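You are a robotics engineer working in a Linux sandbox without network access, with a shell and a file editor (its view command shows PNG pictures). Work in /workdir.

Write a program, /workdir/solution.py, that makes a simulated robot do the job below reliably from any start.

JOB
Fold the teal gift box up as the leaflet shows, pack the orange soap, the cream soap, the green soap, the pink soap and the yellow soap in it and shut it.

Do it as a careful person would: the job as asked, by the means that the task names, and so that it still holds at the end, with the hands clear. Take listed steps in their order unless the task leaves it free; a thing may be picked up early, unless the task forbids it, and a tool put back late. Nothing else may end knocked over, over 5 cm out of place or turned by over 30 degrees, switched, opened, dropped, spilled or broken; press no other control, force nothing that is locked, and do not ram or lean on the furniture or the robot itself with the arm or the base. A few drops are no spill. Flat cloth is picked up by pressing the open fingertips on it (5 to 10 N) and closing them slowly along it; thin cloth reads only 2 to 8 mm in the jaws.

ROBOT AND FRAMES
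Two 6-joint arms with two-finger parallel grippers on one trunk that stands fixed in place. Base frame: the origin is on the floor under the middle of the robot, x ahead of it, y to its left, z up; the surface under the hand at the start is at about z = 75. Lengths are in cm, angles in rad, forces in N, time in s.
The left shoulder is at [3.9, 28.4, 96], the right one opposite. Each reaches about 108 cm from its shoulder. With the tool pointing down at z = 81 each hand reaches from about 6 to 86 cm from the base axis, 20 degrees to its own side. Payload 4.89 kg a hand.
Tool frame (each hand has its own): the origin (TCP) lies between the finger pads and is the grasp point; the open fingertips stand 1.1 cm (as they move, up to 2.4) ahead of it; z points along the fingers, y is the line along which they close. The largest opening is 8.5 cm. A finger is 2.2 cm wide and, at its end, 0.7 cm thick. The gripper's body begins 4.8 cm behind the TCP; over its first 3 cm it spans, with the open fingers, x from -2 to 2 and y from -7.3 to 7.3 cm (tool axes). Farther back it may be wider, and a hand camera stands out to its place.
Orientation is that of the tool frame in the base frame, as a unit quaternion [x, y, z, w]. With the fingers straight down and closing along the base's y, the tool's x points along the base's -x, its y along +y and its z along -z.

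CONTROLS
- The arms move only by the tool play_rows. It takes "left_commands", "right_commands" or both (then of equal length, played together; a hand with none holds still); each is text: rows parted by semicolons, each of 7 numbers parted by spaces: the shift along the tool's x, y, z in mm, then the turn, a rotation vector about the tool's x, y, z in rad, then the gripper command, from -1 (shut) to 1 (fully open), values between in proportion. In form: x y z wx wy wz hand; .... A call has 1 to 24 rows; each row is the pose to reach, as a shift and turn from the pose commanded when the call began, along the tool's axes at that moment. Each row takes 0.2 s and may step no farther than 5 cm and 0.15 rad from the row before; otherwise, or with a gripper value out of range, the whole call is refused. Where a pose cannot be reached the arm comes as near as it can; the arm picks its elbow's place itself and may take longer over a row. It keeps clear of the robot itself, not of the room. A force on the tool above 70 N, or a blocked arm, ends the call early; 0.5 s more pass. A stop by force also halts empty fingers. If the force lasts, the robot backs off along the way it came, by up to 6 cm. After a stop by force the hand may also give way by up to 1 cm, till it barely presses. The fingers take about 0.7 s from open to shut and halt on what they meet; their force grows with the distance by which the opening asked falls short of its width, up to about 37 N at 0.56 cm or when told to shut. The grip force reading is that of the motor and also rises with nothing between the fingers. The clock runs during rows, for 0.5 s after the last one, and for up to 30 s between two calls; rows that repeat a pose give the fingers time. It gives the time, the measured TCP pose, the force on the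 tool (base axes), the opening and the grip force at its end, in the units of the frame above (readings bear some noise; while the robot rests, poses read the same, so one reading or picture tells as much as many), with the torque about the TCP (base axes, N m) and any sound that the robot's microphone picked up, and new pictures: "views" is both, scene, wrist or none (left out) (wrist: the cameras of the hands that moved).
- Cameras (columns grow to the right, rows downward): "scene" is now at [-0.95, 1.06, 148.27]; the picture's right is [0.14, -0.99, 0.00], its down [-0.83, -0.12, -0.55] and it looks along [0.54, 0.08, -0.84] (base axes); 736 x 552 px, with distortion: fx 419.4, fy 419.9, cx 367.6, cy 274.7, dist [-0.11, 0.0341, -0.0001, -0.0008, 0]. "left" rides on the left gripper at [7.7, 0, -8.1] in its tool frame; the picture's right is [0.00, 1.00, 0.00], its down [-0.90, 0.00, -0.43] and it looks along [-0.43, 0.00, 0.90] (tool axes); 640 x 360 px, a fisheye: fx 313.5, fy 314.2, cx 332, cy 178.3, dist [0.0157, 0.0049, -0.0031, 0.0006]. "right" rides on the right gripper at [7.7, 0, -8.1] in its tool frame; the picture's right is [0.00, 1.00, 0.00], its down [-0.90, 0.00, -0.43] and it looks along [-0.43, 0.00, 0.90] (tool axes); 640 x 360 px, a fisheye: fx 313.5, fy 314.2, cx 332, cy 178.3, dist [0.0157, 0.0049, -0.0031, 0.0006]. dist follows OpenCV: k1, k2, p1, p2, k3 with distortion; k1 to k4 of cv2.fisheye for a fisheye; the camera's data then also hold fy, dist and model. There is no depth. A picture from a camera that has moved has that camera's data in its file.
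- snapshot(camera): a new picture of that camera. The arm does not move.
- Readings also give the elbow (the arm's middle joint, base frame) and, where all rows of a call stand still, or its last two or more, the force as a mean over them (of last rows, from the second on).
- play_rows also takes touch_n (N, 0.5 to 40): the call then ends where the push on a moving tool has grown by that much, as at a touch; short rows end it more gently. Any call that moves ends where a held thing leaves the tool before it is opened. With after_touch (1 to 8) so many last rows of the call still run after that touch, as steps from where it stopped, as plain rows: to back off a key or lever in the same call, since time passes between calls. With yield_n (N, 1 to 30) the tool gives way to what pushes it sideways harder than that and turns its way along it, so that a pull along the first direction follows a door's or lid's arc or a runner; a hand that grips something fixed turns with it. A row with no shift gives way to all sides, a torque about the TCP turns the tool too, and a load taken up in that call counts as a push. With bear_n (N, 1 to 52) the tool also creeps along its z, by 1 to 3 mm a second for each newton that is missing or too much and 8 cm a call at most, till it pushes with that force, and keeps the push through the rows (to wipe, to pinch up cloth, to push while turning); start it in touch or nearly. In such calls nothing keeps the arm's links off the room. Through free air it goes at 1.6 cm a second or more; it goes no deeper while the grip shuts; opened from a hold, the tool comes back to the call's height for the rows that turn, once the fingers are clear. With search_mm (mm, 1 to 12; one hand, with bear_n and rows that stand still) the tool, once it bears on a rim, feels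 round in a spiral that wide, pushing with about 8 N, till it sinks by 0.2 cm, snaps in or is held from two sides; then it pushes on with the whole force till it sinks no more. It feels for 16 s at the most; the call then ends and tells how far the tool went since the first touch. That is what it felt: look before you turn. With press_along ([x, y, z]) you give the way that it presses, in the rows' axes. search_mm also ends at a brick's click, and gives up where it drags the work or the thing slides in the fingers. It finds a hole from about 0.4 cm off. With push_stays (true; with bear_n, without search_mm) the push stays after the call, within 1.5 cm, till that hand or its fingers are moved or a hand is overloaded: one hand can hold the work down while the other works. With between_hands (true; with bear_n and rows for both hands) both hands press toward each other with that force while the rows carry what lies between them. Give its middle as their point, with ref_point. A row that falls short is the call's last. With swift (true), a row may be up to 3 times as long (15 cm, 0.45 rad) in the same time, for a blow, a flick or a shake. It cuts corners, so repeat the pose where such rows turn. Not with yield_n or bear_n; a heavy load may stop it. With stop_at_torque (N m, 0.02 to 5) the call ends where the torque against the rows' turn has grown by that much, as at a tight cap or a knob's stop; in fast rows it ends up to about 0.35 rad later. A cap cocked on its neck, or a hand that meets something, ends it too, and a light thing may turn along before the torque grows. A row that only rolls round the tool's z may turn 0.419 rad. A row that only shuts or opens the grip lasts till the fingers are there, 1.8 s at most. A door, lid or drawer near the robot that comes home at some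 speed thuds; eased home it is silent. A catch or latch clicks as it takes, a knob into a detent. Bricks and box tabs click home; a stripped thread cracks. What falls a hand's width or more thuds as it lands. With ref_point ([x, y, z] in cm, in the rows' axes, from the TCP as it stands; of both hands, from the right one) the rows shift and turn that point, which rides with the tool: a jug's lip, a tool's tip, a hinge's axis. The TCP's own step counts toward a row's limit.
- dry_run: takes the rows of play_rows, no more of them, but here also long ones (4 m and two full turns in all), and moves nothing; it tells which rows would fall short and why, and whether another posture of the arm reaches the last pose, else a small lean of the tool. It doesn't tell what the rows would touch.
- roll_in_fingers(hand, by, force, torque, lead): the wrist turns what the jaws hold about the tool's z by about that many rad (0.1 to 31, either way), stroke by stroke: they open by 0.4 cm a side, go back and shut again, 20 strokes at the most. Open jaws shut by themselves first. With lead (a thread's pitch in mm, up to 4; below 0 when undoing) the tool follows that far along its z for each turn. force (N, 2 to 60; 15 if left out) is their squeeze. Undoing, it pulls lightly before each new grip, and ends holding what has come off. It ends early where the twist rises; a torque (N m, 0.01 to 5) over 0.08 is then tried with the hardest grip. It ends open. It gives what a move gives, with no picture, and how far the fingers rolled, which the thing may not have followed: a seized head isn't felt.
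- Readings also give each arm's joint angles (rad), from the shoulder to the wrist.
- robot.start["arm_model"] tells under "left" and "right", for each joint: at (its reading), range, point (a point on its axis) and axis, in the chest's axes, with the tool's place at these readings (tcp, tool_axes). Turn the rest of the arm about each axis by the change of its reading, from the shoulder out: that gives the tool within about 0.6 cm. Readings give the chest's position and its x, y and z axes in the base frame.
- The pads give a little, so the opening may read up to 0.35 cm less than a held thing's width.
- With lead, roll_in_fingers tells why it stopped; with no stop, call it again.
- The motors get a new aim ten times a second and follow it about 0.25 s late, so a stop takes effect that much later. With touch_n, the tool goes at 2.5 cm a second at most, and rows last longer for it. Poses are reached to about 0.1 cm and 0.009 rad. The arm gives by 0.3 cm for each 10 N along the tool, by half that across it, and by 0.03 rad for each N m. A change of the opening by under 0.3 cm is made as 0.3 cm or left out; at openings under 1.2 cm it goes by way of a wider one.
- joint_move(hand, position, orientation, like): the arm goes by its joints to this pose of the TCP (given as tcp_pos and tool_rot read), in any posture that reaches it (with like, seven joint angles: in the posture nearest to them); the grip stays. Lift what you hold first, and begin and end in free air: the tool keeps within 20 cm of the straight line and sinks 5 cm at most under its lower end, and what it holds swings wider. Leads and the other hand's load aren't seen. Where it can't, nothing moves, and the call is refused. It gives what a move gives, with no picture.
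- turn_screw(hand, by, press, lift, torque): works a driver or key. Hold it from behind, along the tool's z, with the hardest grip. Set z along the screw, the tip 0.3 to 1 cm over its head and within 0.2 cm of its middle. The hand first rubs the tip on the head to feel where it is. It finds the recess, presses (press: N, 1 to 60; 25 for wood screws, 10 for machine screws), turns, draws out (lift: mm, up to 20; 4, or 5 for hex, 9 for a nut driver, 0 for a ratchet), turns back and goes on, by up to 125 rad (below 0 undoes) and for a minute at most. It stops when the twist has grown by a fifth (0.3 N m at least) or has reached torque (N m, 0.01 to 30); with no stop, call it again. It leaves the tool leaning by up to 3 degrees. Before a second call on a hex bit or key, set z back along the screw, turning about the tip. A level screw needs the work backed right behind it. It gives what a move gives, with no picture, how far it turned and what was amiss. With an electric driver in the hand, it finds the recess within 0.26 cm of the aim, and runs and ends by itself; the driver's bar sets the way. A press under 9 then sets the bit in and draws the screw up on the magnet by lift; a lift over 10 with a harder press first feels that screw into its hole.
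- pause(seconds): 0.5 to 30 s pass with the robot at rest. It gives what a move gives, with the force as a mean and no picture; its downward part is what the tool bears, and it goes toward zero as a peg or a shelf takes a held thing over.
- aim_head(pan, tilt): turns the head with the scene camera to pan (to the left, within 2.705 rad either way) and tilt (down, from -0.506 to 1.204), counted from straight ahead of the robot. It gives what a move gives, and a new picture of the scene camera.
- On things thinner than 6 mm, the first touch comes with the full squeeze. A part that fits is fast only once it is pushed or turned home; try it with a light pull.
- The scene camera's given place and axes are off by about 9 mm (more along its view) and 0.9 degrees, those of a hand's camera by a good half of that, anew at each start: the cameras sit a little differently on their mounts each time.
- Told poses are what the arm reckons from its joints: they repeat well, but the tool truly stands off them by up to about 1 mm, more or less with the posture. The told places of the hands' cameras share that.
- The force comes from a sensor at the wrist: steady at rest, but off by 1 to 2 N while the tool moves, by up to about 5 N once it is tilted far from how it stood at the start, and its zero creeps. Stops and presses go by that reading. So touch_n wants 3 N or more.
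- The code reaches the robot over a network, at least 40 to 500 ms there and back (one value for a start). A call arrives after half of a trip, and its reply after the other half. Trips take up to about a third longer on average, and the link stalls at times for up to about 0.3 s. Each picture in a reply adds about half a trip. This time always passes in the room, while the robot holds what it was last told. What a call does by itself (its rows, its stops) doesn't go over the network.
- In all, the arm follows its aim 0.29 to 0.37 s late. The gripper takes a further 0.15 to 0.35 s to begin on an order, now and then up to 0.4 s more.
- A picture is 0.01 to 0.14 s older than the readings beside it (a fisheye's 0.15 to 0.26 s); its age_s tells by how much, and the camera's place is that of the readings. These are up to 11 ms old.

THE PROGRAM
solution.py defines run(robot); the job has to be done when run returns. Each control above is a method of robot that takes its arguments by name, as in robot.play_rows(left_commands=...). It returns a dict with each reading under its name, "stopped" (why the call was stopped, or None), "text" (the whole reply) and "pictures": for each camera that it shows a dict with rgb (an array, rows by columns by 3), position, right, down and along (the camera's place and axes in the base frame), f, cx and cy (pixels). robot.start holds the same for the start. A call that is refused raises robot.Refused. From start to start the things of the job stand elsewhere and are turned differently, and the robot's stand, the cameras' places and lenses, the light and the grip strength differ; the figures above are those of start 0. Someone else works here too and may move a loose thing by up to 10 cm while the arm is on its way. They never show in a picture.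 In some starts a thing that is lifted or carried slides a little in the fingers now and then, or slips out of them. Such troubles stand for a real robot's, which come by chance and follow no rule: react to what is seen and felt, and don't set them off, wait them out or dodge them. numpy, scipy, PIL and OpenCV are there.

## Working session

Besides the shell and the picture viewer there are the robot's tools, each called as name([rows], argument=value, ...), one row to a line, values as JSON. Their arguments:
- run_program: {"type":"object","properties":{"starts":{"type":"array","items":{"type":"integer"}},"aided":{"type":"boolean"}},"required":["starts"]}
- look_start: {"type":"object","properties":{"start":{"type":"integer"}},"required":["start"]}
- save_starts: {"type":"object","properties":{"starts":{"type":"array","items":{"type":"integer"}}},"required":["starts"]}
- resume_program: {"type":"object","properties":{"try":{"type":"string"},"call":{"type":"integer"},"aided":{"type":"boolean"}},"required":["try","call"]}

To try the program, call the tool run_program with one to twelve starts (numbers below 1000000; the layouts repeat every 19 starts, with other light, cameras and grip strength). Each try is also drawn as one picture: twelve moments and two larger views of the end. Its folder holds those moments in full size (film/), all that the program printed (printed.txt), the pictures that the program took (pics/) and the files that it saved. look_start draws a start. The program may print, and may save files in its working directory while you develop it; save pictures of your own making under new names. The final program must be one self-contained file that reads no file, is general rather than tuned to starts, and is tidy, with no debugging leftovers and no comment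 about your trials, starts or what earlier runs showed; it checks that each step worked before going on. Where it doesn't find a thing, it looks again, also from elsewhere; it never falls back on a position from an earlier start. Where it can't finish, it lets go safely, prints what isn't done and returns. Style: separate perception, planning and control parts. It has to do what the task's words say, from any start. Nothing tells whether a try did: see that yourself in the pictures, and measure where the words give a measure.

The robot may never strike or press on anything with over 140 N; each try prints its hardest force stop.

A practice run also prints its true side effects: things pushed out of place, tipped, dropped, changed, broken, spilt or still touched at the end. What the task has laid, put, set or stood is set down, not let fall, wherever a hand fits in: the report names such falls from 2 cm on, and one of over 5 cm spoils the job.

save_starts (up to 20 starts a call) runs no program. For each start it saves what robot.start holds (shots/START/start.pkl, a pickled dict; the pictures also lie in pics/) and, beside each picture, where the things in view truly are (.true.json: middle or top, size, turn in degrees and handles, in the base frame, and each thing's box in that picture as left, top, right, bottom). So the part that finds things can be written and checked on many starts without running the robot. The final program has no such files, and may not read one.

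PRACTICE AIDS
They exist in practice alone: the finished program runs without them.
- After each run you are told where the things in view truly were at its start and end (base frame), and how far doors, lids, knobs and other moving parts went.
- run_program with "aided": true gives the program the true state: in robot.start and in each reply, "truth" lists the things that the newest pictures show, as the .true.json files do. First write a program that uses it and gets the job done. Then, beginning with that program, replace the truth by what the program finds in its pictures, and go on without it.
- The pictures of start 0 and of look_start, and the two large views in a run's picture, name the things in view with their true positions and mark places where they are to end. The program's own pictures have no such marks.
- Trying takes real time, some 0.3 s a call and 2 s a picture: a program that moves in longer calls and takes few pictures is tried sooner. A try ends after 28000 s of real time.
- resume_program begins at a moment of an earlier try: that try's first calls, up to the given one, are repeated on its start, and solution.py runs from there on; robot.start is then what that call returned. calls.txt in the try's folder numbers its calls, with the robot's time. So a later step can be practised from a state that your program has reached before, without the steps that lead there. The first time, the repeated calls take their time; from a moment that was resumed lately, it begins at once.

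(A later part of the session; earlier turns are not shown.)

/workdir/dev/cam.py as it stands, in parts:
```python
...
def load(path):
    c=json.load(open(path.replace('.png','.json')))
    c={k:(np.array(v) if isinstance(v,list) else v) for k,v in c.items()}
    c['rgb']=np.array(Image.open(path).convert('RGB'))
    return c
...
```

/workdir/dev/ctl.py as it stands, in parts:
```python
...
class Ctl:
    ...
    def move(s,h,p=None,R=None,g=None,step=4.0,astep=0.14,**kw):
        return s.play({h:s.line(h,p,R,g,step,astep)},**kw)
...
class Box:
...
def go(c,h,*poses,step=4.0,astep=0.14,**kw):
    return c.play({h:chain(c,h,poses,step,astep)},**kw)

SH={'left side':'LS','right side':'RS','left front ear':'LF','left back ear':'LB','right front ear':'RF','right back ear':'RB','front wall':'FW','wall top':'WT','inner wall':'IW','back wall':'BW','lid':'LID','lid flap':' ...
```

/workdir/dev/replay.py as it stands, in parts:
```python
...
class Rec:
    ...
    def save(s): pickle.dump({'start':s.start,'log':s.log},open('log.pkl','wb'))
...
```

View /tmp/a.png

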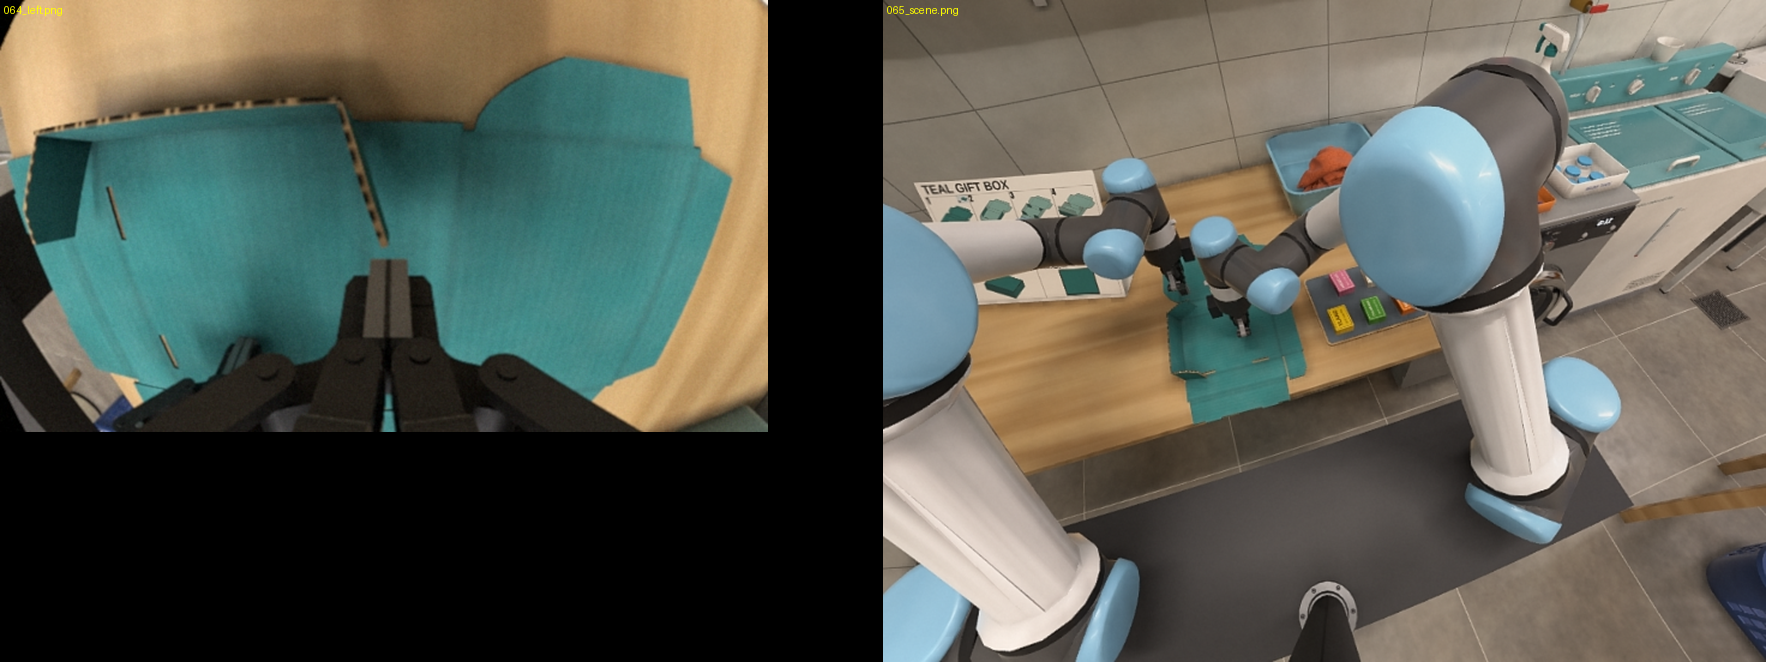

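```bash
cd /workdir; ls; ls dev runs shots | head -80; cat dev/ctl.py dev/exp.py dev/replay.py dev/rs.sh dev/seq1.py dev/cam.py dev/mont.py
```

```text
dev
pics
runs
shots
solution.py
start0
dev:
__pycache__
cam.py
ctl.py
exp.py
mont.py
replay.py
resume.json
rs.sh
seq1.py

runs:
002_start17
003_start17
004_start17
005_start17
006_start17
007_start17
008_start17
009_start17
010_start17
011_start4
012_start4
013_start4
014_start4
015_start4
016_start4
017_start4

shots:
0
1
10
11
12
13
14
15
16
17
18
2
3
4
5
6
7
8
9
import numpy as np, math
from scipy.spatial.transform import Rotation as Rot
def unit(v):
    v=np.asarray(v,float); return v/np.linalg.norm(v)
def frame(z,y):
    z=unit(z); y=unit(np.asarray(y,float)-np.dot(y,z)*z)
    return np.column_stack([np.cross(y,z),y,z])
def rot(axis,a): return Rot.from_rotvec(unit(axis)*a).as_matrix()
class Ctl:
    def __init__(s,robot):
        s.r=robot; s.last=robot.start; s.cmd={}; s.grip={}
        for h in('left','right'):
            s.sync(h); s.grip[h]=min(8.5,robot.start[h+'_opening'])
    def meas(s,h): return np.array(s.last[h+'_tcp_pos'],float),Rot.from_quat(s.last[h+'_tool_rot']).as_matrix()
    def sync(s,h): s.cmd[h]=s.meas(h)
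    def rows(s,h,poses):
        p0,R0=s.cmd[h]; out=[]
        for p,R,g in poses:
            d=R0.T@(p-p0)*10; w=Rot.from_matrix(R0.T@R).as_rotvec()
            out.append('%.2f %.2f %.2f %.5f %.5f %.5f %.4f'%(*d,*w,np.clip(g/4.25-1,-1,1)))
        return '; '.join(out)
    def play(s,paths,**kw):
        n=max(len(v) for v in paths.values())
        paths={h:list(v)+[v[-1]]*(n-len(v)) for h,v in paths.items()}
        views=kw.pop('views',None)
        for i in range(0,n,24):
            a={h+'_commands':s.rows(h,v[i:i+24]) for h,v in paths.items()}
            if views and i+24>=n: a['views']=views
            s.last=s.r.play_rows(**a,**kw)
            for h,v in paths.items():
                p,R,g=v[i:i+24][-1]; s.cmd[h]=(p,R); s.grip[h]=g
            if s.last['stopped']:
                print('STOPPED',s.last['stopped'][:100])
                for h in paths: s.sync(h)
                break
        return s.last
    def line(s,h,p=None,R=None,g=None,step=4.0,astep=0.14,start=None):
        p0,R0,g0=start if start else (*s.cmd[h],s.grip[h])
        p=p0 if p is None else np.asarray(p,float); R=R0 if R is None else R; g=g0 if g is None else g
        w=Rot.from_matrix(R0.T@R).as_rotvec()
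        n=max(1,math.ceil(np.linalg.norm(p-p0)/step),math.ceil(np.linalg.norm(w)/astep))
        return [(p0+(p-p0)*k/n,R0@Rot.from_rotvec(w*k/n).as_matrix(),g) for k in range(1,n+1)]
    def move(s,h,p=None,R=None,g=None,step=4.0,astep=0.14,**kw):
        return s.play({h:s.line(h,p,R,g,step,astep)},**kw)
CAM=np.array([7.7,0,-8.1]); CAMA=unit([-0.43,0,0.903])
def campose(pos,along,right):
    Rc=frame(along,right); Rt=frame(CAMA,[0,1,0]); R=Rc@Rt.T
    return np.asarray(pos,float)-R@CAM,R
def tiplen(w):
    return math.sqrt(5.75**2-(3.7-(8.5-w)/2)**2)-3.34
class Box:
    def __init__(s,x,y,yaw):
        s.o=np.array([x,y,75.0]); s.R=rot([0,0,1],math.radians(yaw))
    def P(s,p): return s.o+s.R@np.asarray(p,float)
    def pose(s,tip,x,z=(0,0,-1),g=0.0):
        z=unit(z); x=unit(np.asarray(x,float)-np.dot(x,z)*z)
        R=s.R@np.column_stack([x,np.cross(z,x),z])
        return s.P(tip)-R[:,2]*tiplen(g),R,g
    def inv(s,p): return s.R.T@(np.asarray(p)-s.o)
def state(r,tag=''):
    out=[]
    for t in r.get('truth',[]):
        n=t['name']
        if n=='teal gift box': out.append('box %s %s t%s'%(t['centre'],t['yaw'],t['tilt']))
        elif n.startswith('teal') and 'now' in t and abs(t['now'])>0.5: out.append('%s=%g'%(SH[n[14:]],t['now']))
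    print(tag,'t=%s'%r.get('time'),'|',', '.join(out),'| FL',r.get('left_ft_force'),'FR',r.get('right_ft_force'),(r.get('stopped') or '')[:60])
def chain(c,h,poses,step=4.0,astep=0.14):
    cur=(*c.cmd[h],c.grip[h]); out=[]
    for q in poses:
        out+=c.line(h,*q,step=step,astep=astep,start=cur); cur=q
    return out
def go(c,h,*poses,step=4.0,astep=0.14,**kw):
    return c.play({h:chain(c,h,poses,step,astep)},**kw)

SH={'left side':'LS','right side':'RS','left front ear':'LF','left back ear':'LB','right front ear':'RF','right back ear':'RB','front wall':'FW','wall top':'WT','inner wall':'IW','back wall':'BW','lid':'LID','lid flap':'FLAP','left lid wing':'LW','right lid wing':'RW'}
from ctl import *
Z=np.array([0,0,1.])
def rad(a): return math.radians(a)
class X:
    def __init__(s,robot,b):
        s.robot=robot; s.c=Ctl(robot); s.b=b
    def st(s,tag,cams=('scene',)):
        for cam in cams: state(s.robot.snapshot(camera=cam),'[%d] %s'%(len(s.robot.log),tag))
    def f(s,tag):
        r=s.c.last; print('[%d]'%len(s.robot.log),tag,'FL',r['left_ft_force'],'FR',r['right_ft_force'],[l for l in r['text'].split('\n') if (':' not in l[:40] and 'joints allow' not in l) or 'sound' in l or 'heard' in l])
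    def hold(s,h,u,v,x,lean=(0,0,-1),depth=1.7):
        b=s.b; c=s.c
        go(c,h,b.pose((u,v,9),x,lean),b.pose((u,v,1.2),x,lean))
        go(c,h,b.pose((u,v,.3-depth),x,lean),step=.4); s.f('hold')
    def up(s,h,dz=8):
        p,R=s.c.cmd[h]; s.c.move(h,p+Z*dz)
    def lift(s,h,hinge,d,L,force=23,to=51):
        b=s.b;c=s.c; d=np.array(d,float); H=np.array([*hinge,.15])
        def edge(a,extra=0,dz=0):
            return b.pose(H+d*(1.1+(L+extra)*math.cos(rad(a))+.15*math.sin(rad(a)))+Z*((L+extra)*math.sin(rad(a))-.15*math.cos(rad(a))+dz),d)
        p,R,g=edge(0,.7)
        go(c,h,(p+Z*9,R,g),(p+Z*1,R,g)); 
        push=force/33
        go(c,h,edge(0,.7,-.08),edge(0,0,-.08),edge(0,-push,0),edge(0,-push,0),step=.3); s.f('push')
        for k in range(3):
            F=np.dot(c.last[h+'_ft_force'],b.R@d)
            if F>force-2: break
            push+=(force-F)/22; go(c,h,edge(0,-push,0),edge(0,-push,0)); s.f('more')
        step=math.degrees(.22/L)
        go(c,h,*[edge(a,-push,min(.25,a/30)) for a in np.arange(step,to,step)]); s.f('lifted')
        go(c,h,*[edge(a,-push*(a-to*.4)/(to*.6),.25) for a in np.linspace(to,to*.4,5)],edge(to*.4,1))
        return edge
    def fold(s,h,hinge,d,L,top,r=4.0,back=60,force=23):
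        b=s.b;c=s.c; edge=s.lift(h,hinge,d,L,force); d=np.array(d,float); H=np.array([*hinge,.15])
        def face(a): return b.pose(H+d*(1.1+r*math.cos(rad(a))+.15*math.sin(rad(a)))+Z*(r*math.sin(rad(a))-.15*math.cos(rad(a))),d)
        go(c,h,edge(0,.7,.3),*[edge(a,0,-1.2) for a in np.arange(20,81,10)],*[face(a) for a in np.linspace(95,top,6)],step=1); s.f('folded')
        go(c,h,*[face(a) for a in np.linspace(top,top-back-8,8)])
    def ear(s,h,su,sv,top,r=4.0,z=1.6):
        b=s.b;c=s.c; H=np.array([su*10.65,sv*7.85,z]); e0=np.array([0,sv,0.]); e1=np.array([-su,0,0.])
        def at(a):
            al=e0*math.cos(rad(a))+e1*math.sin(rad(a)); n=e0*math.sin(rad(a))-e1*math.cos(rad(a))
            return b.pose(H+al*r+n*(.15+1.1*abs(n[0])+.75*abs(n[1])),(su,0,0))
        p,R,g=at(-35); go(c,h,(p+Z*6,R,g),(p,R,g))
        go(c,h,*[at(a) for a in np.linspace(-35,top,16)]); s.f('ear')
        go(c,h,*[at(a) for a in np.linspace(top,top-65,6)]); s.up(h,6)

def truebox(r):
    t=[t for t in r['truth'] if t['name']=='teal gift box'][0]
    return Box(t['centre'][0],t['centre'][1],t['yaw'])
"""Development only: records replies, and feeds them back when a try is resumed."""
import pickle, os, json, atexit
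class Rec:
    def __init__(s,robot):
        s._r=robot; s.Refused=robot.Refused; s.log=[]; s.pre=[]; s.start=robot.start
        if robot.start.get('time',1)!=0.0 and os.path.exists('/workdir/dev/resume.json'):
            j=json.load(open('/workdir/dev/resume.json'))
            d=pickle.load(open('/workdir/'+j['try']+'/log.pkl','rb'))
            s.start=d['start']; s.pre=d['log'][:j['call']]
    def replaying(s): return len(s.log)<len(s.pre)
    def save(s): pickle.dump({'start':s.start,'log':s.log},open('log.pkl','wb'))
    def __getattr__(s,name):
        def call(**kw):
            i=len(s.log)
            if i<len(s.pre):
                n,k,r=s.pre[i]
                if n!=name or k!=kw: print('!! replay differs at call',i+1,name,n)
                if i+1==len(s.pre): print('==== resumed after call',i+1)
            else:
                try: r=getattr(s._r,name)(**kw)
                except s.Refused as e: r=('refused',str(e))
            s.log.append((name,kw,r))
            if isinstance(r,tuple): raise s.Refused(r[1])
            return r
        return call
#!/bin/bash
echo "{\"try\":\"runs/$1\",\"call\":$2}" > /workdir/dev/resume.json
import sys; sys.path.insert(0,'/workdir/dev')
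from exp import *
from replay import Rec
def run(robot):
    robot=Rec(robot)
    try: main(robot)
    except SystemExit: pass
    finally: robot.save()
def main(robot):
    b=truebox(robot.start); x=X(robot,b); c=x.c; 
    L=(-1,0,0); Rr=(1,0,0)
    go(c,'left',b.pose((-17.5,0,15),L)); go(c,'right',b.pose((4,0,15),Rr))
    x.hold('right',4,0,Rr)
    x.fold('left',(-10.65,0),L,4.8,141); x.up('left'); x.st('LS',['left'])
    x.up('right'); go(c,'right',b.pose((17,0,12),Rr))
    x.hold('left',-4,0,L)
    x.fold('right',(10.65,0),Rr,4.8,141); x.up('right'); x.st('RS',['right'])
    x.ear('right',1,-1,143); x.ear('right',1,1,143); x.st('ears',['right'])
    x.up('left'); go(c,'left',b.pose((-15,0,12),L))
    x.hold('right',4,0,Rr)
    x.ear('left',-1,-1,143); x.ear('left',-1,1,143); x.st('ears',['left','scene'])
import numpy as np, cv2, json
from PIL import Image
def load(path):
    c=json.load(open(path.replace('.png','.json')))
    c={k:(np.array(v) if isinstance(v,list) else v) for k,v in c.items()}
    c['rgb']=np.array(Image.open(path).convert('RGB'))
    return c
def project(c,P):
    P=np.asarray(P,float); d=P-c['position']
    x=d@c['right']; y=d@c['down']; z=d@c['along']
    k=c['dist']
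    if c['model']=='fisheye':
        r=np.hypot(x,y); th=np.arctan2(r,z); t2=th*th
        td=th*(1+t2*(k[0]+t2*(k[1]+t2*(k[2]+t2*k[3]))))
        s=td/np.maximum(r,1e-9); u=x*s; v=y*s
    else:
        a=x/z;b=y/z;r2=a*a+b*b
        g=1+r2*(k[0]+r2*(k[1]+r2*k[4]))
        u=a*g+2*k[2]*a*b+k[3]*(r2+2*a*a); v=b*g+k[2]*(r2+2*b*b)+2*k[3]*a*b
    return np.stack([c['cx']+c['f']*u,c['cy']+c['fy']*v],-1)
def rays(c,px):
    px=np.asarray(px,float).reshape(-1,1,2)
    K=np.array([[c['f'],0,c['cx']],[0,c['fy'],c['cy']],[0,0,1]])
    if c['model']=='fisheye': n=cv2.fisheye.undistortPoints(px,K,np.array(c['dist']))
    else: n=cv2.undistortPoints(px,K,np.array(c['dist']))
    n=n.reshape(-1,2)
    return n[:,:1]*c['right']+n[:,1:]*c['down']+c['along']
def onplane(c,px,z):
    r=rays(c,px); t=(z-c['position'][2])/r[:,2]
    return c['position']+r*t[:,None]
def rectify(c,origin,ex,ey,w,h,res):
    u,v=np.meshgrid(np.arange(int(w*res))/res,np.arange(int(h*res))/res)
    P=np.asarray(origin)+u[...,None]*np.asarray(ex)+v[...,None]*np.asarray(ey)
    px=project(c,P).astype(np.float32)
    return cv2.remap(c['rgb'],px[...,0],px[...,1],cv2.INTER_CUBIC)
import sys,glob
from PIL import Image, ImageDraw
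def mont(files,out,cols=2,scale=1.0,crop=None):
    ims=[Image.open(f).convert('RGB') for f in files]
    if crop: ims=[im.crop(crop) if im.size[0]==736 else im for im in ims]
    ims=[im.resize((int(im.size[0]*scale),int(im.size[1]*scale)),Image.LANCZOS) for im in ims]
    w=max(i.size[0] for i in ims); h=max(i.size[1] for i in ims)
    W=Image.new('RGB',(w*cols,h*((len(ims)+cols-1)//cols)))
    for k,(f,im) in enumerate(zip(files,ims)):
        ImageDraw.Draw(im).text((4,4),f.split('/')[-1],fill=(255,255,0)); W.paste(im,((k%cols)*w,(k//cols)*h))
    W.save(out)
if __name__=='__main__':
    import argparse
    p=argparse.ArgumentParser(); p.add_argument('files',nargs='+'); p.add_argument('-c',type=int,default=2); p.add_argument('-s',type=float,default=1); p.add_argument('-o',default='/tmp/a.png'); p.add_argument('--crop',default=None)
    a=p.parse_args(); mont(a.files,a.o,a.c,a.s,tuple(map(int,a.crop.split(','))) if a.crop else None)
```

View /workdir/start0/pics/000_scene.png

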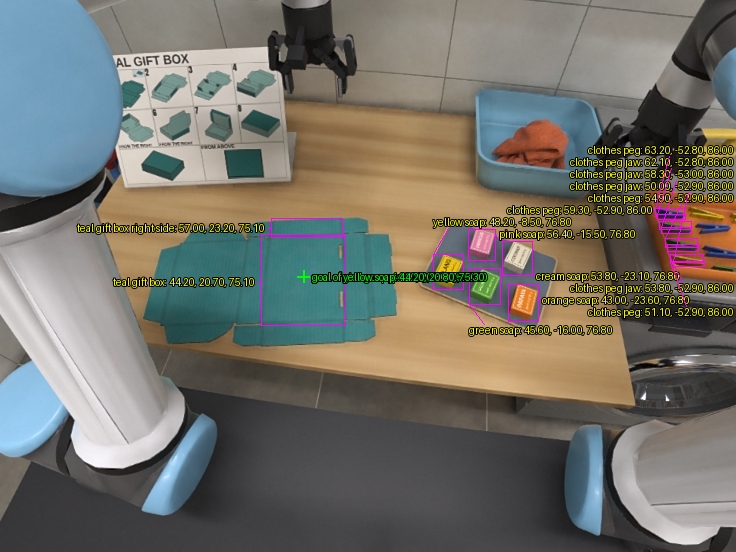

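```bash
cd /workdir; python dev/mont.py $(for i in 0 1 2 3 4 5 6 7 8 9 10 11; do echo shots/$i/pics/000_scene.png; done) -c 4 -s 0.55; ls pics runs/002_start17/pics runs/003_start17/pics | head -40; python - <<'E'
import json,glob
for i in range(19):
    T={}
    for f in glob.glob(f'/workdir/shots/{i}/pics/*.true.json'):
        d=json.load(open(f))
        for t in (d if isinstance(d,list) else d.get('things',d)):
            T[t['name']]=t
    b=T.get('teal gift box')
    print(i,b and (b['centre'],b['yaw']),[ (k,v['centre'],v.get('yaw')) for k,v in T.items() if 'leaf' in k or 'board' in k])
E
```

```text
pics:

runs/002_start17/pics:
000_left.json
000_left.png
000_right.json
000_right.png
000_scene.json
000_scene.png
001_left.json
001_left.png
002_left.json
002_left.png
003_left.json
003_left.png
005_left.json
005_left.png
006_left.json
006_left.png
007_left.json
007_left.png
009_left.json
009_left.png

runs/003_start17/pics:
000_left.json
000_left.png
000_right.json
000_right.png
000_scene.json
000_scene.png
009_left.json
009_left.png
009_scene.json
009_scene.png
010_left.json
010_left.png
011_left.json
011_left.png
012_left.json
0 ([44.2, 20.7, 75.1], 11.0) []
1 ([53.2, 6.0, 75.1], -110.0) []
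2 ([53.9, 23.8, 75.1], -124.0) []
3 ([36.9, 13.6, 75.1], -82.0) []
4 ([47.3, 5.0, 75.1], -92.0) []
5 ([51.8, 30.5, 75.1], -8.0) [('soap board', [57.0, -18.4, 75.4], 177.0)]
6 ([47.8, 18.1, 75.1], -105.0) []
7 ([48.8, 6.1, 75.1], -81.0) []
8 ([40.8, 25.4, 75.1], -116.0) []
9 ([38.3, 15.4, 75.1], -92.0) []
10 ([51.6, 21.8, 75.1], -99.0) []
11 ([43.7, 25.0, 75.1], -63.0) []
12 ([53.6, 17.4, 75.1], -109.0) []
13 ([41.7, 23.3, 75.1], -104.0) []
14 ([38.0, 12.3, 75.1], -79.0) []
15 ([45.1, 22.3, 75.1], -104.0) []
16 ([34.9, 16.6, 75.1], -91.0) []
17 ([40.3, 21.0, 75.1], -92.0) []
18 ([38.7, 21.8, 75.1], -92.0) [('soap board', [48.9, -13.4, 75.4], 41.0)]
```

View /tmp/a.png

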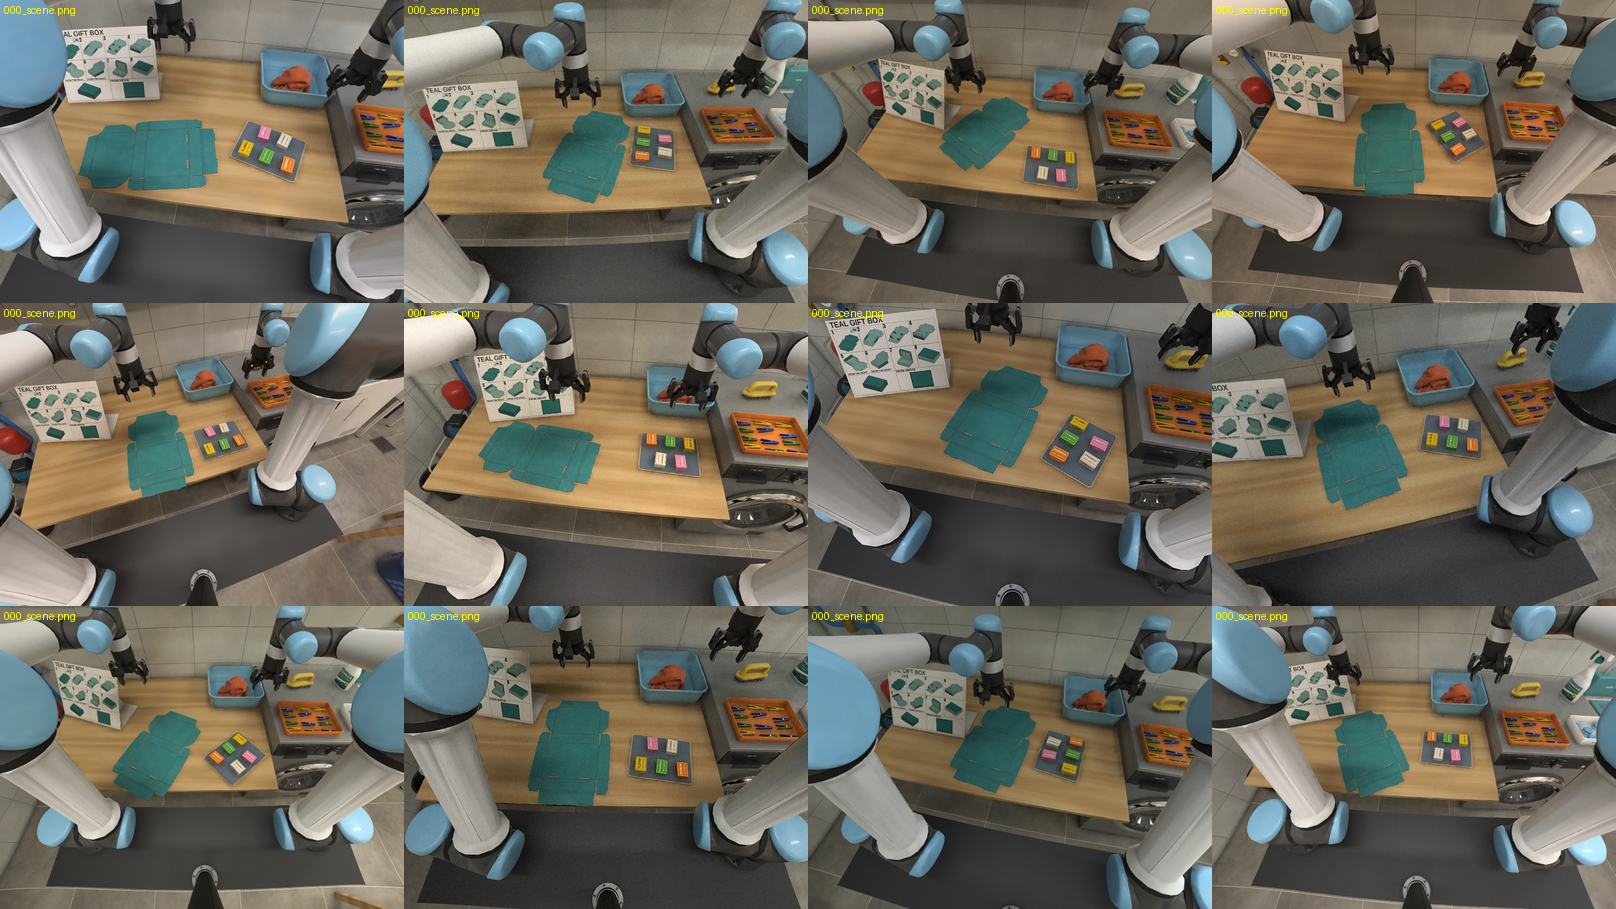

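```bash
cd /workdir; python dev/mont.py runs/002_start17/pics/00[1235679]_left.png -c 3 -s 0.8; cat runs/017_start4/printed.txt | tail -20; cat shots/4/pics/000_scene.true.json | head -c 3000
```

```text
back 0.3 [-15.88, 0.24, 2.66] [-0.  -2.6  4. ] 282.8
back 0.6 [-15.88, 0.52, 2.61] [ 0.  -3.1  5.6] -375.98
back 0 [-15.87, 0.09, 2.67] [0.5 2.  3.7] 3.81
back -0.6 [-15.89, -0.45, 2.64] [-1.   2.1  3.4] -2.13
pad -0.6 [-11.28, -0.75, 1.44] [-12.6  -6.2   1.6] 0.5
pad -0.3 [-11.27, -0.59, 1.44] [-12.7  -9.    1.8] 0.71
pad 0 [-11.27, -0.32, 1.44] [-12.  -9.   2.] 0.75
pad 0.3 [-11.26, -0.02, 1.43] [-11.2  -9.2   1.5] 0.82
pad 0.6 [-11.23, 0.3, 1.43] [-13.5 -10.2   1.2] 0.76
pad 0 [-11.28, 0.05, 1.45] [-11.    0.8  -0.5] -0.07
pad -0.6 [-11.28, -0.38, 1.44] [-11.9   6.5  -0.6] -0.54
top -0.5 [-12.95, -0.62, 2.67] [ 0.3 -3.1  6. ] -0.52
top 0 [-12.94, -0.06, 2.68] [ 0.4 -3.4  6. ] -0.56
top 0.5 [-12.98, 0.44, 2.67] [ 0.6 -2.9  5.3] -0.54
top -0.5 [-12.98, -0.34, 2.67] [-0.2  3.3  5.3] 0.62
table -0.5 [-18.96, -0.63, 2.39] [ 0.5 -3.9  6.8] -0.57
table 0 [-18.97, -0.08, 2.39] [ 0.1 -4.   6.7] -0.6
table 0.5 [-18.97, 0.47, 2.4] [-1.4 -3.1  5.5] -0.55
table -0.5 [-19.02, -0.35, 2.38] [1.1 3.1 4.7] 0.67
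[49] end t=None | box [47.4, 5.0, 75.1] -92.0 t0 | FL None FR None 
{"time_s": 0.0, "things": [{"name": "teal gift box", "centre": [47.3, 5.0, 75.1], "size": [21.3, 16.3, 0.3], "yaw": -92.0, "tilt": 0, "foot_top_z": [75.0, 75.3], "box": [248, 251, 334, 318]}, {"name": "orange soap", "centre": [43.2, -36.1, 76.8], "size": [6.0, 4.2, 2.2], "yaw": 4.0, "tilt": 0, "foot_top_z": [75.7, 77.9], "box": [423, 239, 447, 263]}, {"name": "teal gift box inside", "top": [47.4, 4.9, 75.3], "size": [18.6, 12.6], "yaw": -92.0}, {"name": "cream soap", "centre": [53.1, -32.0, 76.8], "size": [6.0, 4.2, 2.2], "yaw": -3.0, "tilt": 0, "foot_top_z": [75.7, 77.9], "box": [398, 218, 418, 240]}, {"name": "green soap", "centre": [43.1, -28.1, 76.8], "size": [6.0, 4.2, 2.2], "yaw": -1.0, "tilt": 0, "foot_top_z": [75.7, 77.9], "box": [398, 247, 420, 271]}, {"name": "pink soap", "centre": [53.0, -24.0, 76.8], "size": [6.0, 4.2, 2.2], "yaw": 6.0, "tilt": 0, "foot_top_z": [75.7, 77.9], "box": [372, 225, 393, 248]}, {"name": "yellow soap", "centre": [43.0, -20.1, 76.8], "size": [6.0, 4.2, 2.2], "yaw": 2.0, "tilt": 0, "foot_top_z": [75.7, 77.9], "box": [370, 254, 393, 279]}, {"name": "clothes peg jaw", "centre": [63.3, -57.9, 86.0], "moves": "turns", "axis": [0.01, 0.0, -1.0], "pivot": [63.8, -58.3, 85.9], "now": -0.0, "shut_open": [0.0, 18.0], "box": [468, 160, 486, 168]}, {"name": "clothes peg", "centre": [59.9, -57.9, 86.0], "size": [6.8, 1.0, 1.1], "yaw": -92.0, "tilt": 1, "foot_top_z": [85.4, 86.5], "box": [473, 169, 493, 175]}, {"name": "clothes peg jaw", "centre": [58.9, -57.9, 86.0], "moves": "turns", "axis": [0.01, 0.0, -1.0], "pivot": [59.4, -58.3, 85.9], "now": -0.0, "shut_open": [0.0, 18.0], "box": [476, 170, 494, 178]}, {"name": "clothes peg", "centre": [64.4, -57.9, 86.0], "size": [6.8, 1.0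, 1.1], "yaw": -91.0, "tilt": 1, "foot_top_z": [85.4, 86.5], "box": [465, 159, 485, 166]}, {"name": "clothes peg jaw", "centre": [67.2, -57.8, 86.0], "moves": "turns", "axis": [0.01, 0.0, -1.0], "pivot": [67.7, -58.2, 85.9], "now": -0.0, "shut_open": [0.0, 18.0], "box": [462, 153, 479, 161]}, {"name": "clothes peg", "centre": [56.1, -57.9, 86.0], "size": [6.8, 1.0, 1.1], "yaw": -89.0, "tilt": 1, "foot_top_z": [85.4, 86.5], "box": [479, 177, 499, 183]}, {"name": "clothes peg", "centre": [68.2, -57.7, 86.0], "size": [6.8, 1.0, 1.1], "yaw": -89.0, "tilt": 1, "foot_top_z": [85.4, 86.5], "box": [460, 152, 478, 158]}, {"name": "clothes peg jaw", "centre": [55.0, -57.9, 86.0], "moves": "turns", "axis": [0.01, 0.0, -1.0], "pivot": [55.5, -58.3, 85.9], "now": -0.0, "shut_open": [0.0, 18.0], "box": [483, 178, 500, 185]}, {"name": "clothes peg", "centre": [59.3, -66.5, 86.0], "size": [6.8, 1.0, 1.1], "yaw": -93.0, "tilt": 1, "foot_top_z": [85.4, 86.5], "box": [496, 164, 518, 171]}]}
```

View /tmp/a.png

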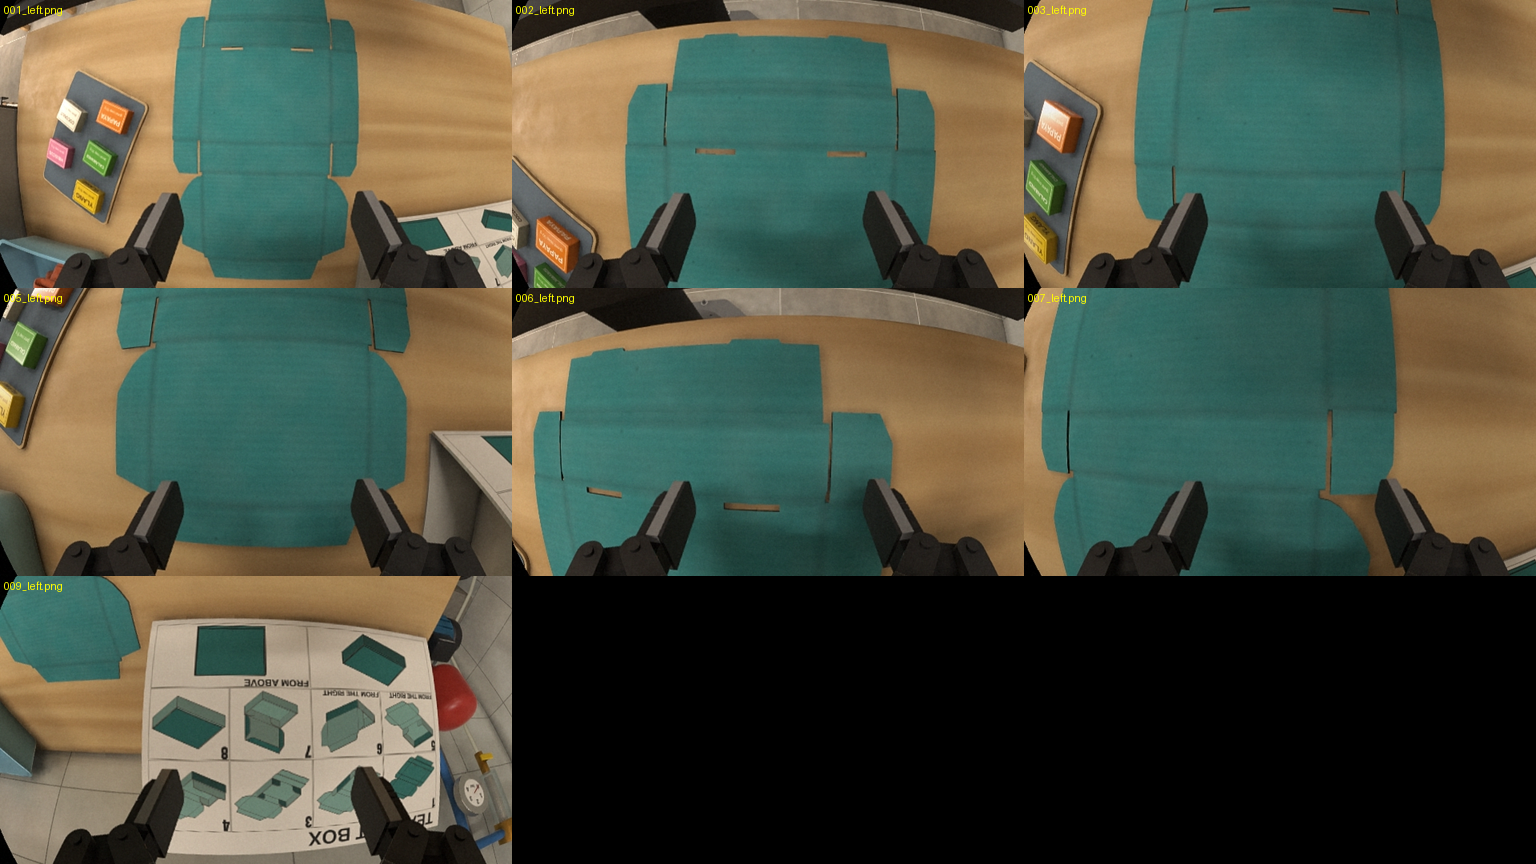

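```bash
cd /workdir; cat > dev/exp2.py <<'E'
from ctl import *
Z=np.array([0,0,1.]); U=np.array([1.,0,0]); V=np.array([0,1.,0])
rad=math.radians
def cs(a): return math.cos(rad(a)),math.sin(rad(a))
class X:
    def __init__(s,robot):
        s.robot=robot; s.c=Ctl(robot); s.ang={}; s.see(robot.start)
    def see(s,r):
        for t in r.get('truth',[]):
            n=t['name']
            if n=='teal gift box': s.b=Box(t['centre'][0],t['centre'][1],t['yaw']); s.bt=t
            elif n.startswith('teal') and 'now' in t: s.ang[SH[n[14:]]]=t['now']
    def st(s,tag,cams=('scene',),keep=False):
        b=s.b; s.ang={}
        for cam in cams: s.see(s.robot.snapshot(camera=cam))
        print('[%d] %s'%(len(s.robot.log),tag),s.bt['centre'],s.bt['yaw'],s.bt['tilt'],' '.join('%s=%g'%kv for kv in s.ang.items() if abs(kv[1])>1))
        if keep: s.b=b
    def F(s,h): return np.round(s.b.R.T@np.array(s.c.last[h+'_ft_force']),1)
    def f(s,tag):
        r=s.c.last; print('[%d]'%len(s.robot.log),tag,'L',s.F('left'),'R',s.F('right'),*[l[:150] for l in r['text'].split('\n') if (':' not in l[:40] and 'joints allow' not in l) or 'sound' in l or 'heard' in l])
    def pose(s,pt,x,z=-Z,g=0.,oy=0.):
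        p,R,g=s.b.pose(pt,x,z,g); return p-R[:,1]*oy,R,g
    def pad(s,pt,d,x,tilt,g):
        """pad tip of the finger on side d at pt; hand leans toward d by tilt"""
        c,n=cs(tilt); z=-Z*c-d*n; y=np.cross(z,x)
        return s.pose(pt,x,z,g,np.sign(y@d)*g/2)
    def hold(s,h,u,v,x,away=None,lean=0,depth=1.3,high=9):
        c=s.c; z=-Z if away is None else -Z*cs(lean)[0]-np.array(away)*cs(lean)[1]
        lift=1.1*cs(lean)[1]
        go(c,h,s.pose((u,v,high),x,z),s.pose((u,v,1.2+lift),x,z))
        go(c,h,s.pose((u,v,.3+lift-depth),x,z),step=.4); s.f('hold')
    def up(s,h,dz=8):
        p,R=s.c.cmd[h]; s.c.move(h,p+Z*dz)
    def lift(s,h,hinge,d,x,L,force=15,to=55,g=4.5,high=9):
        c=s.c; H=np.array([*hinge,.15])
        def edge(a,extra=0,dz=0):
            co,si=cs(a)
            return s.pad(H+d*((L+extra)*co+.15*si)+Z*((L+extra)*si-.15*co+dz+.07),d,x,6,g)
        p,R,_=edge(0,.7)
        go(c,h,(p+Z*high,R,g),(p+Z*1,R,g))
        push=force/30
        go(c,h,edge(0,.7,-.05),edge(0,0,-.05),edge(0,-push,0),edge(0,-push,0),step=.3); s.f('push')
        for k in range(3):
            F=s.F(h)@d
            if F>force-2.5: break
            push+=(force-F)/24; go(c,h,edge(0,-push,0),edge(0,-push,0)); s.f('more')
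        step=math.degrees(.3/L)
        go(c,h,*[edge(a,-push*min(1,(to+15-a)/35),min(.15,a/30)) for a in np.arange(step,to,step)]); s.f('lifted')
    def face(s,hinge,d,x,a,r,g=4.5,tilt=None):
        co,si=cs(a); H=np.array([*hinge,.15])
        return s.pad(H+d*(r*co+.15*si)+Z*(r*si-.15*co),d,x,np.interp(a,[60,130],[6,16]) if tilt is None else tilt,g)
    def fold(s,h,hinge,d,x,L,top,force=15,g=4.5):
        c=s.c; s.lift(h,hinge,d,x,L,force,g=g); r=L-1.1
        go(c,h,*[s.face(hinge,d,x,a,r,g) for a in np.linspace(90,top,7)],step=.6); s.f('folded')
        go(c,h,*[s.face(hinge,d,x,a,r,g) for a in np.linspace(top,62,8)])
    def ear(s,h,su,sv,top,r=4.0,z=1.6):
        c=s.c; H=np.array([su*10.65,sv*7.85,z]); e0=np.array([0,sv,0.]); e1=np.array([-su,0,0.])
        def at(a):
            al=e0*math.cos(rad(a))+e1*math.sin(rad(a)); n=e0*math.sin(rad(a))-e1*math.cos(rad(a))
            return s.pose(H+al*r+n*(.15+1.1*abs(n[0])+.75*abs(n[1])),(su,0,0))
        p,R,g=at(-50); go(c,h,(p+Z*6,R,g),(p,R,g))
        go(c,h,*[at(a) for a in np.linspace(-50,top,18)]); s.f('ear')
        go(c,h,*[at(a) for a in np.linspace(top,top-75,6)]); s.up(h,6)
E
cat > solution.py <<'E'
import sys; sys.path.insert(0,'/workdir/dev')
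from exp2 import *
from replay import Rec
def run(robot):
    robot=Rec(robot)
    try: main(robot)
    except SystemExit: pass
    finally: robot.save()
def main(robot):
    x=X(robot); c=x.c
    go(c,'left',x.pose((-14,0,15),-V,g=4.5)); go(c,'right',x.pose((8,0,15),U))
    x.hold('right',2,0,U,U,20)
    x.fold('left',(-10.65,0),-U,-V,4.8,150); x.up('left'); x.st('LS',['left'],True)
    x.up('right'); go(c,'right',x.pose((15,0,12),-V,g=4.5))
    x.hold('left',-2,0,-U,-U,20)
    x.fold('right',(10.65,0),U,-V,4.8,150); x.up('right'); x.st('RS',['right'],True)
    go(c,'right',x.pose((15,-5,10),U))
    x.ear('right',1,-1,152); x.ear('right',1,1,152); x.st('ears',['right'],True)
    x.up('left'); go(c,'left',x.pose((-15,0,12),-U))
    x.hold('right',2,0,U,U,20)
    x.ear('left',-1,-1,152); x.ear('left',-1,1,152); x.st('ears',['left','scene'])
E
rm -f dev/resume.json
```

```text
(no output)
```

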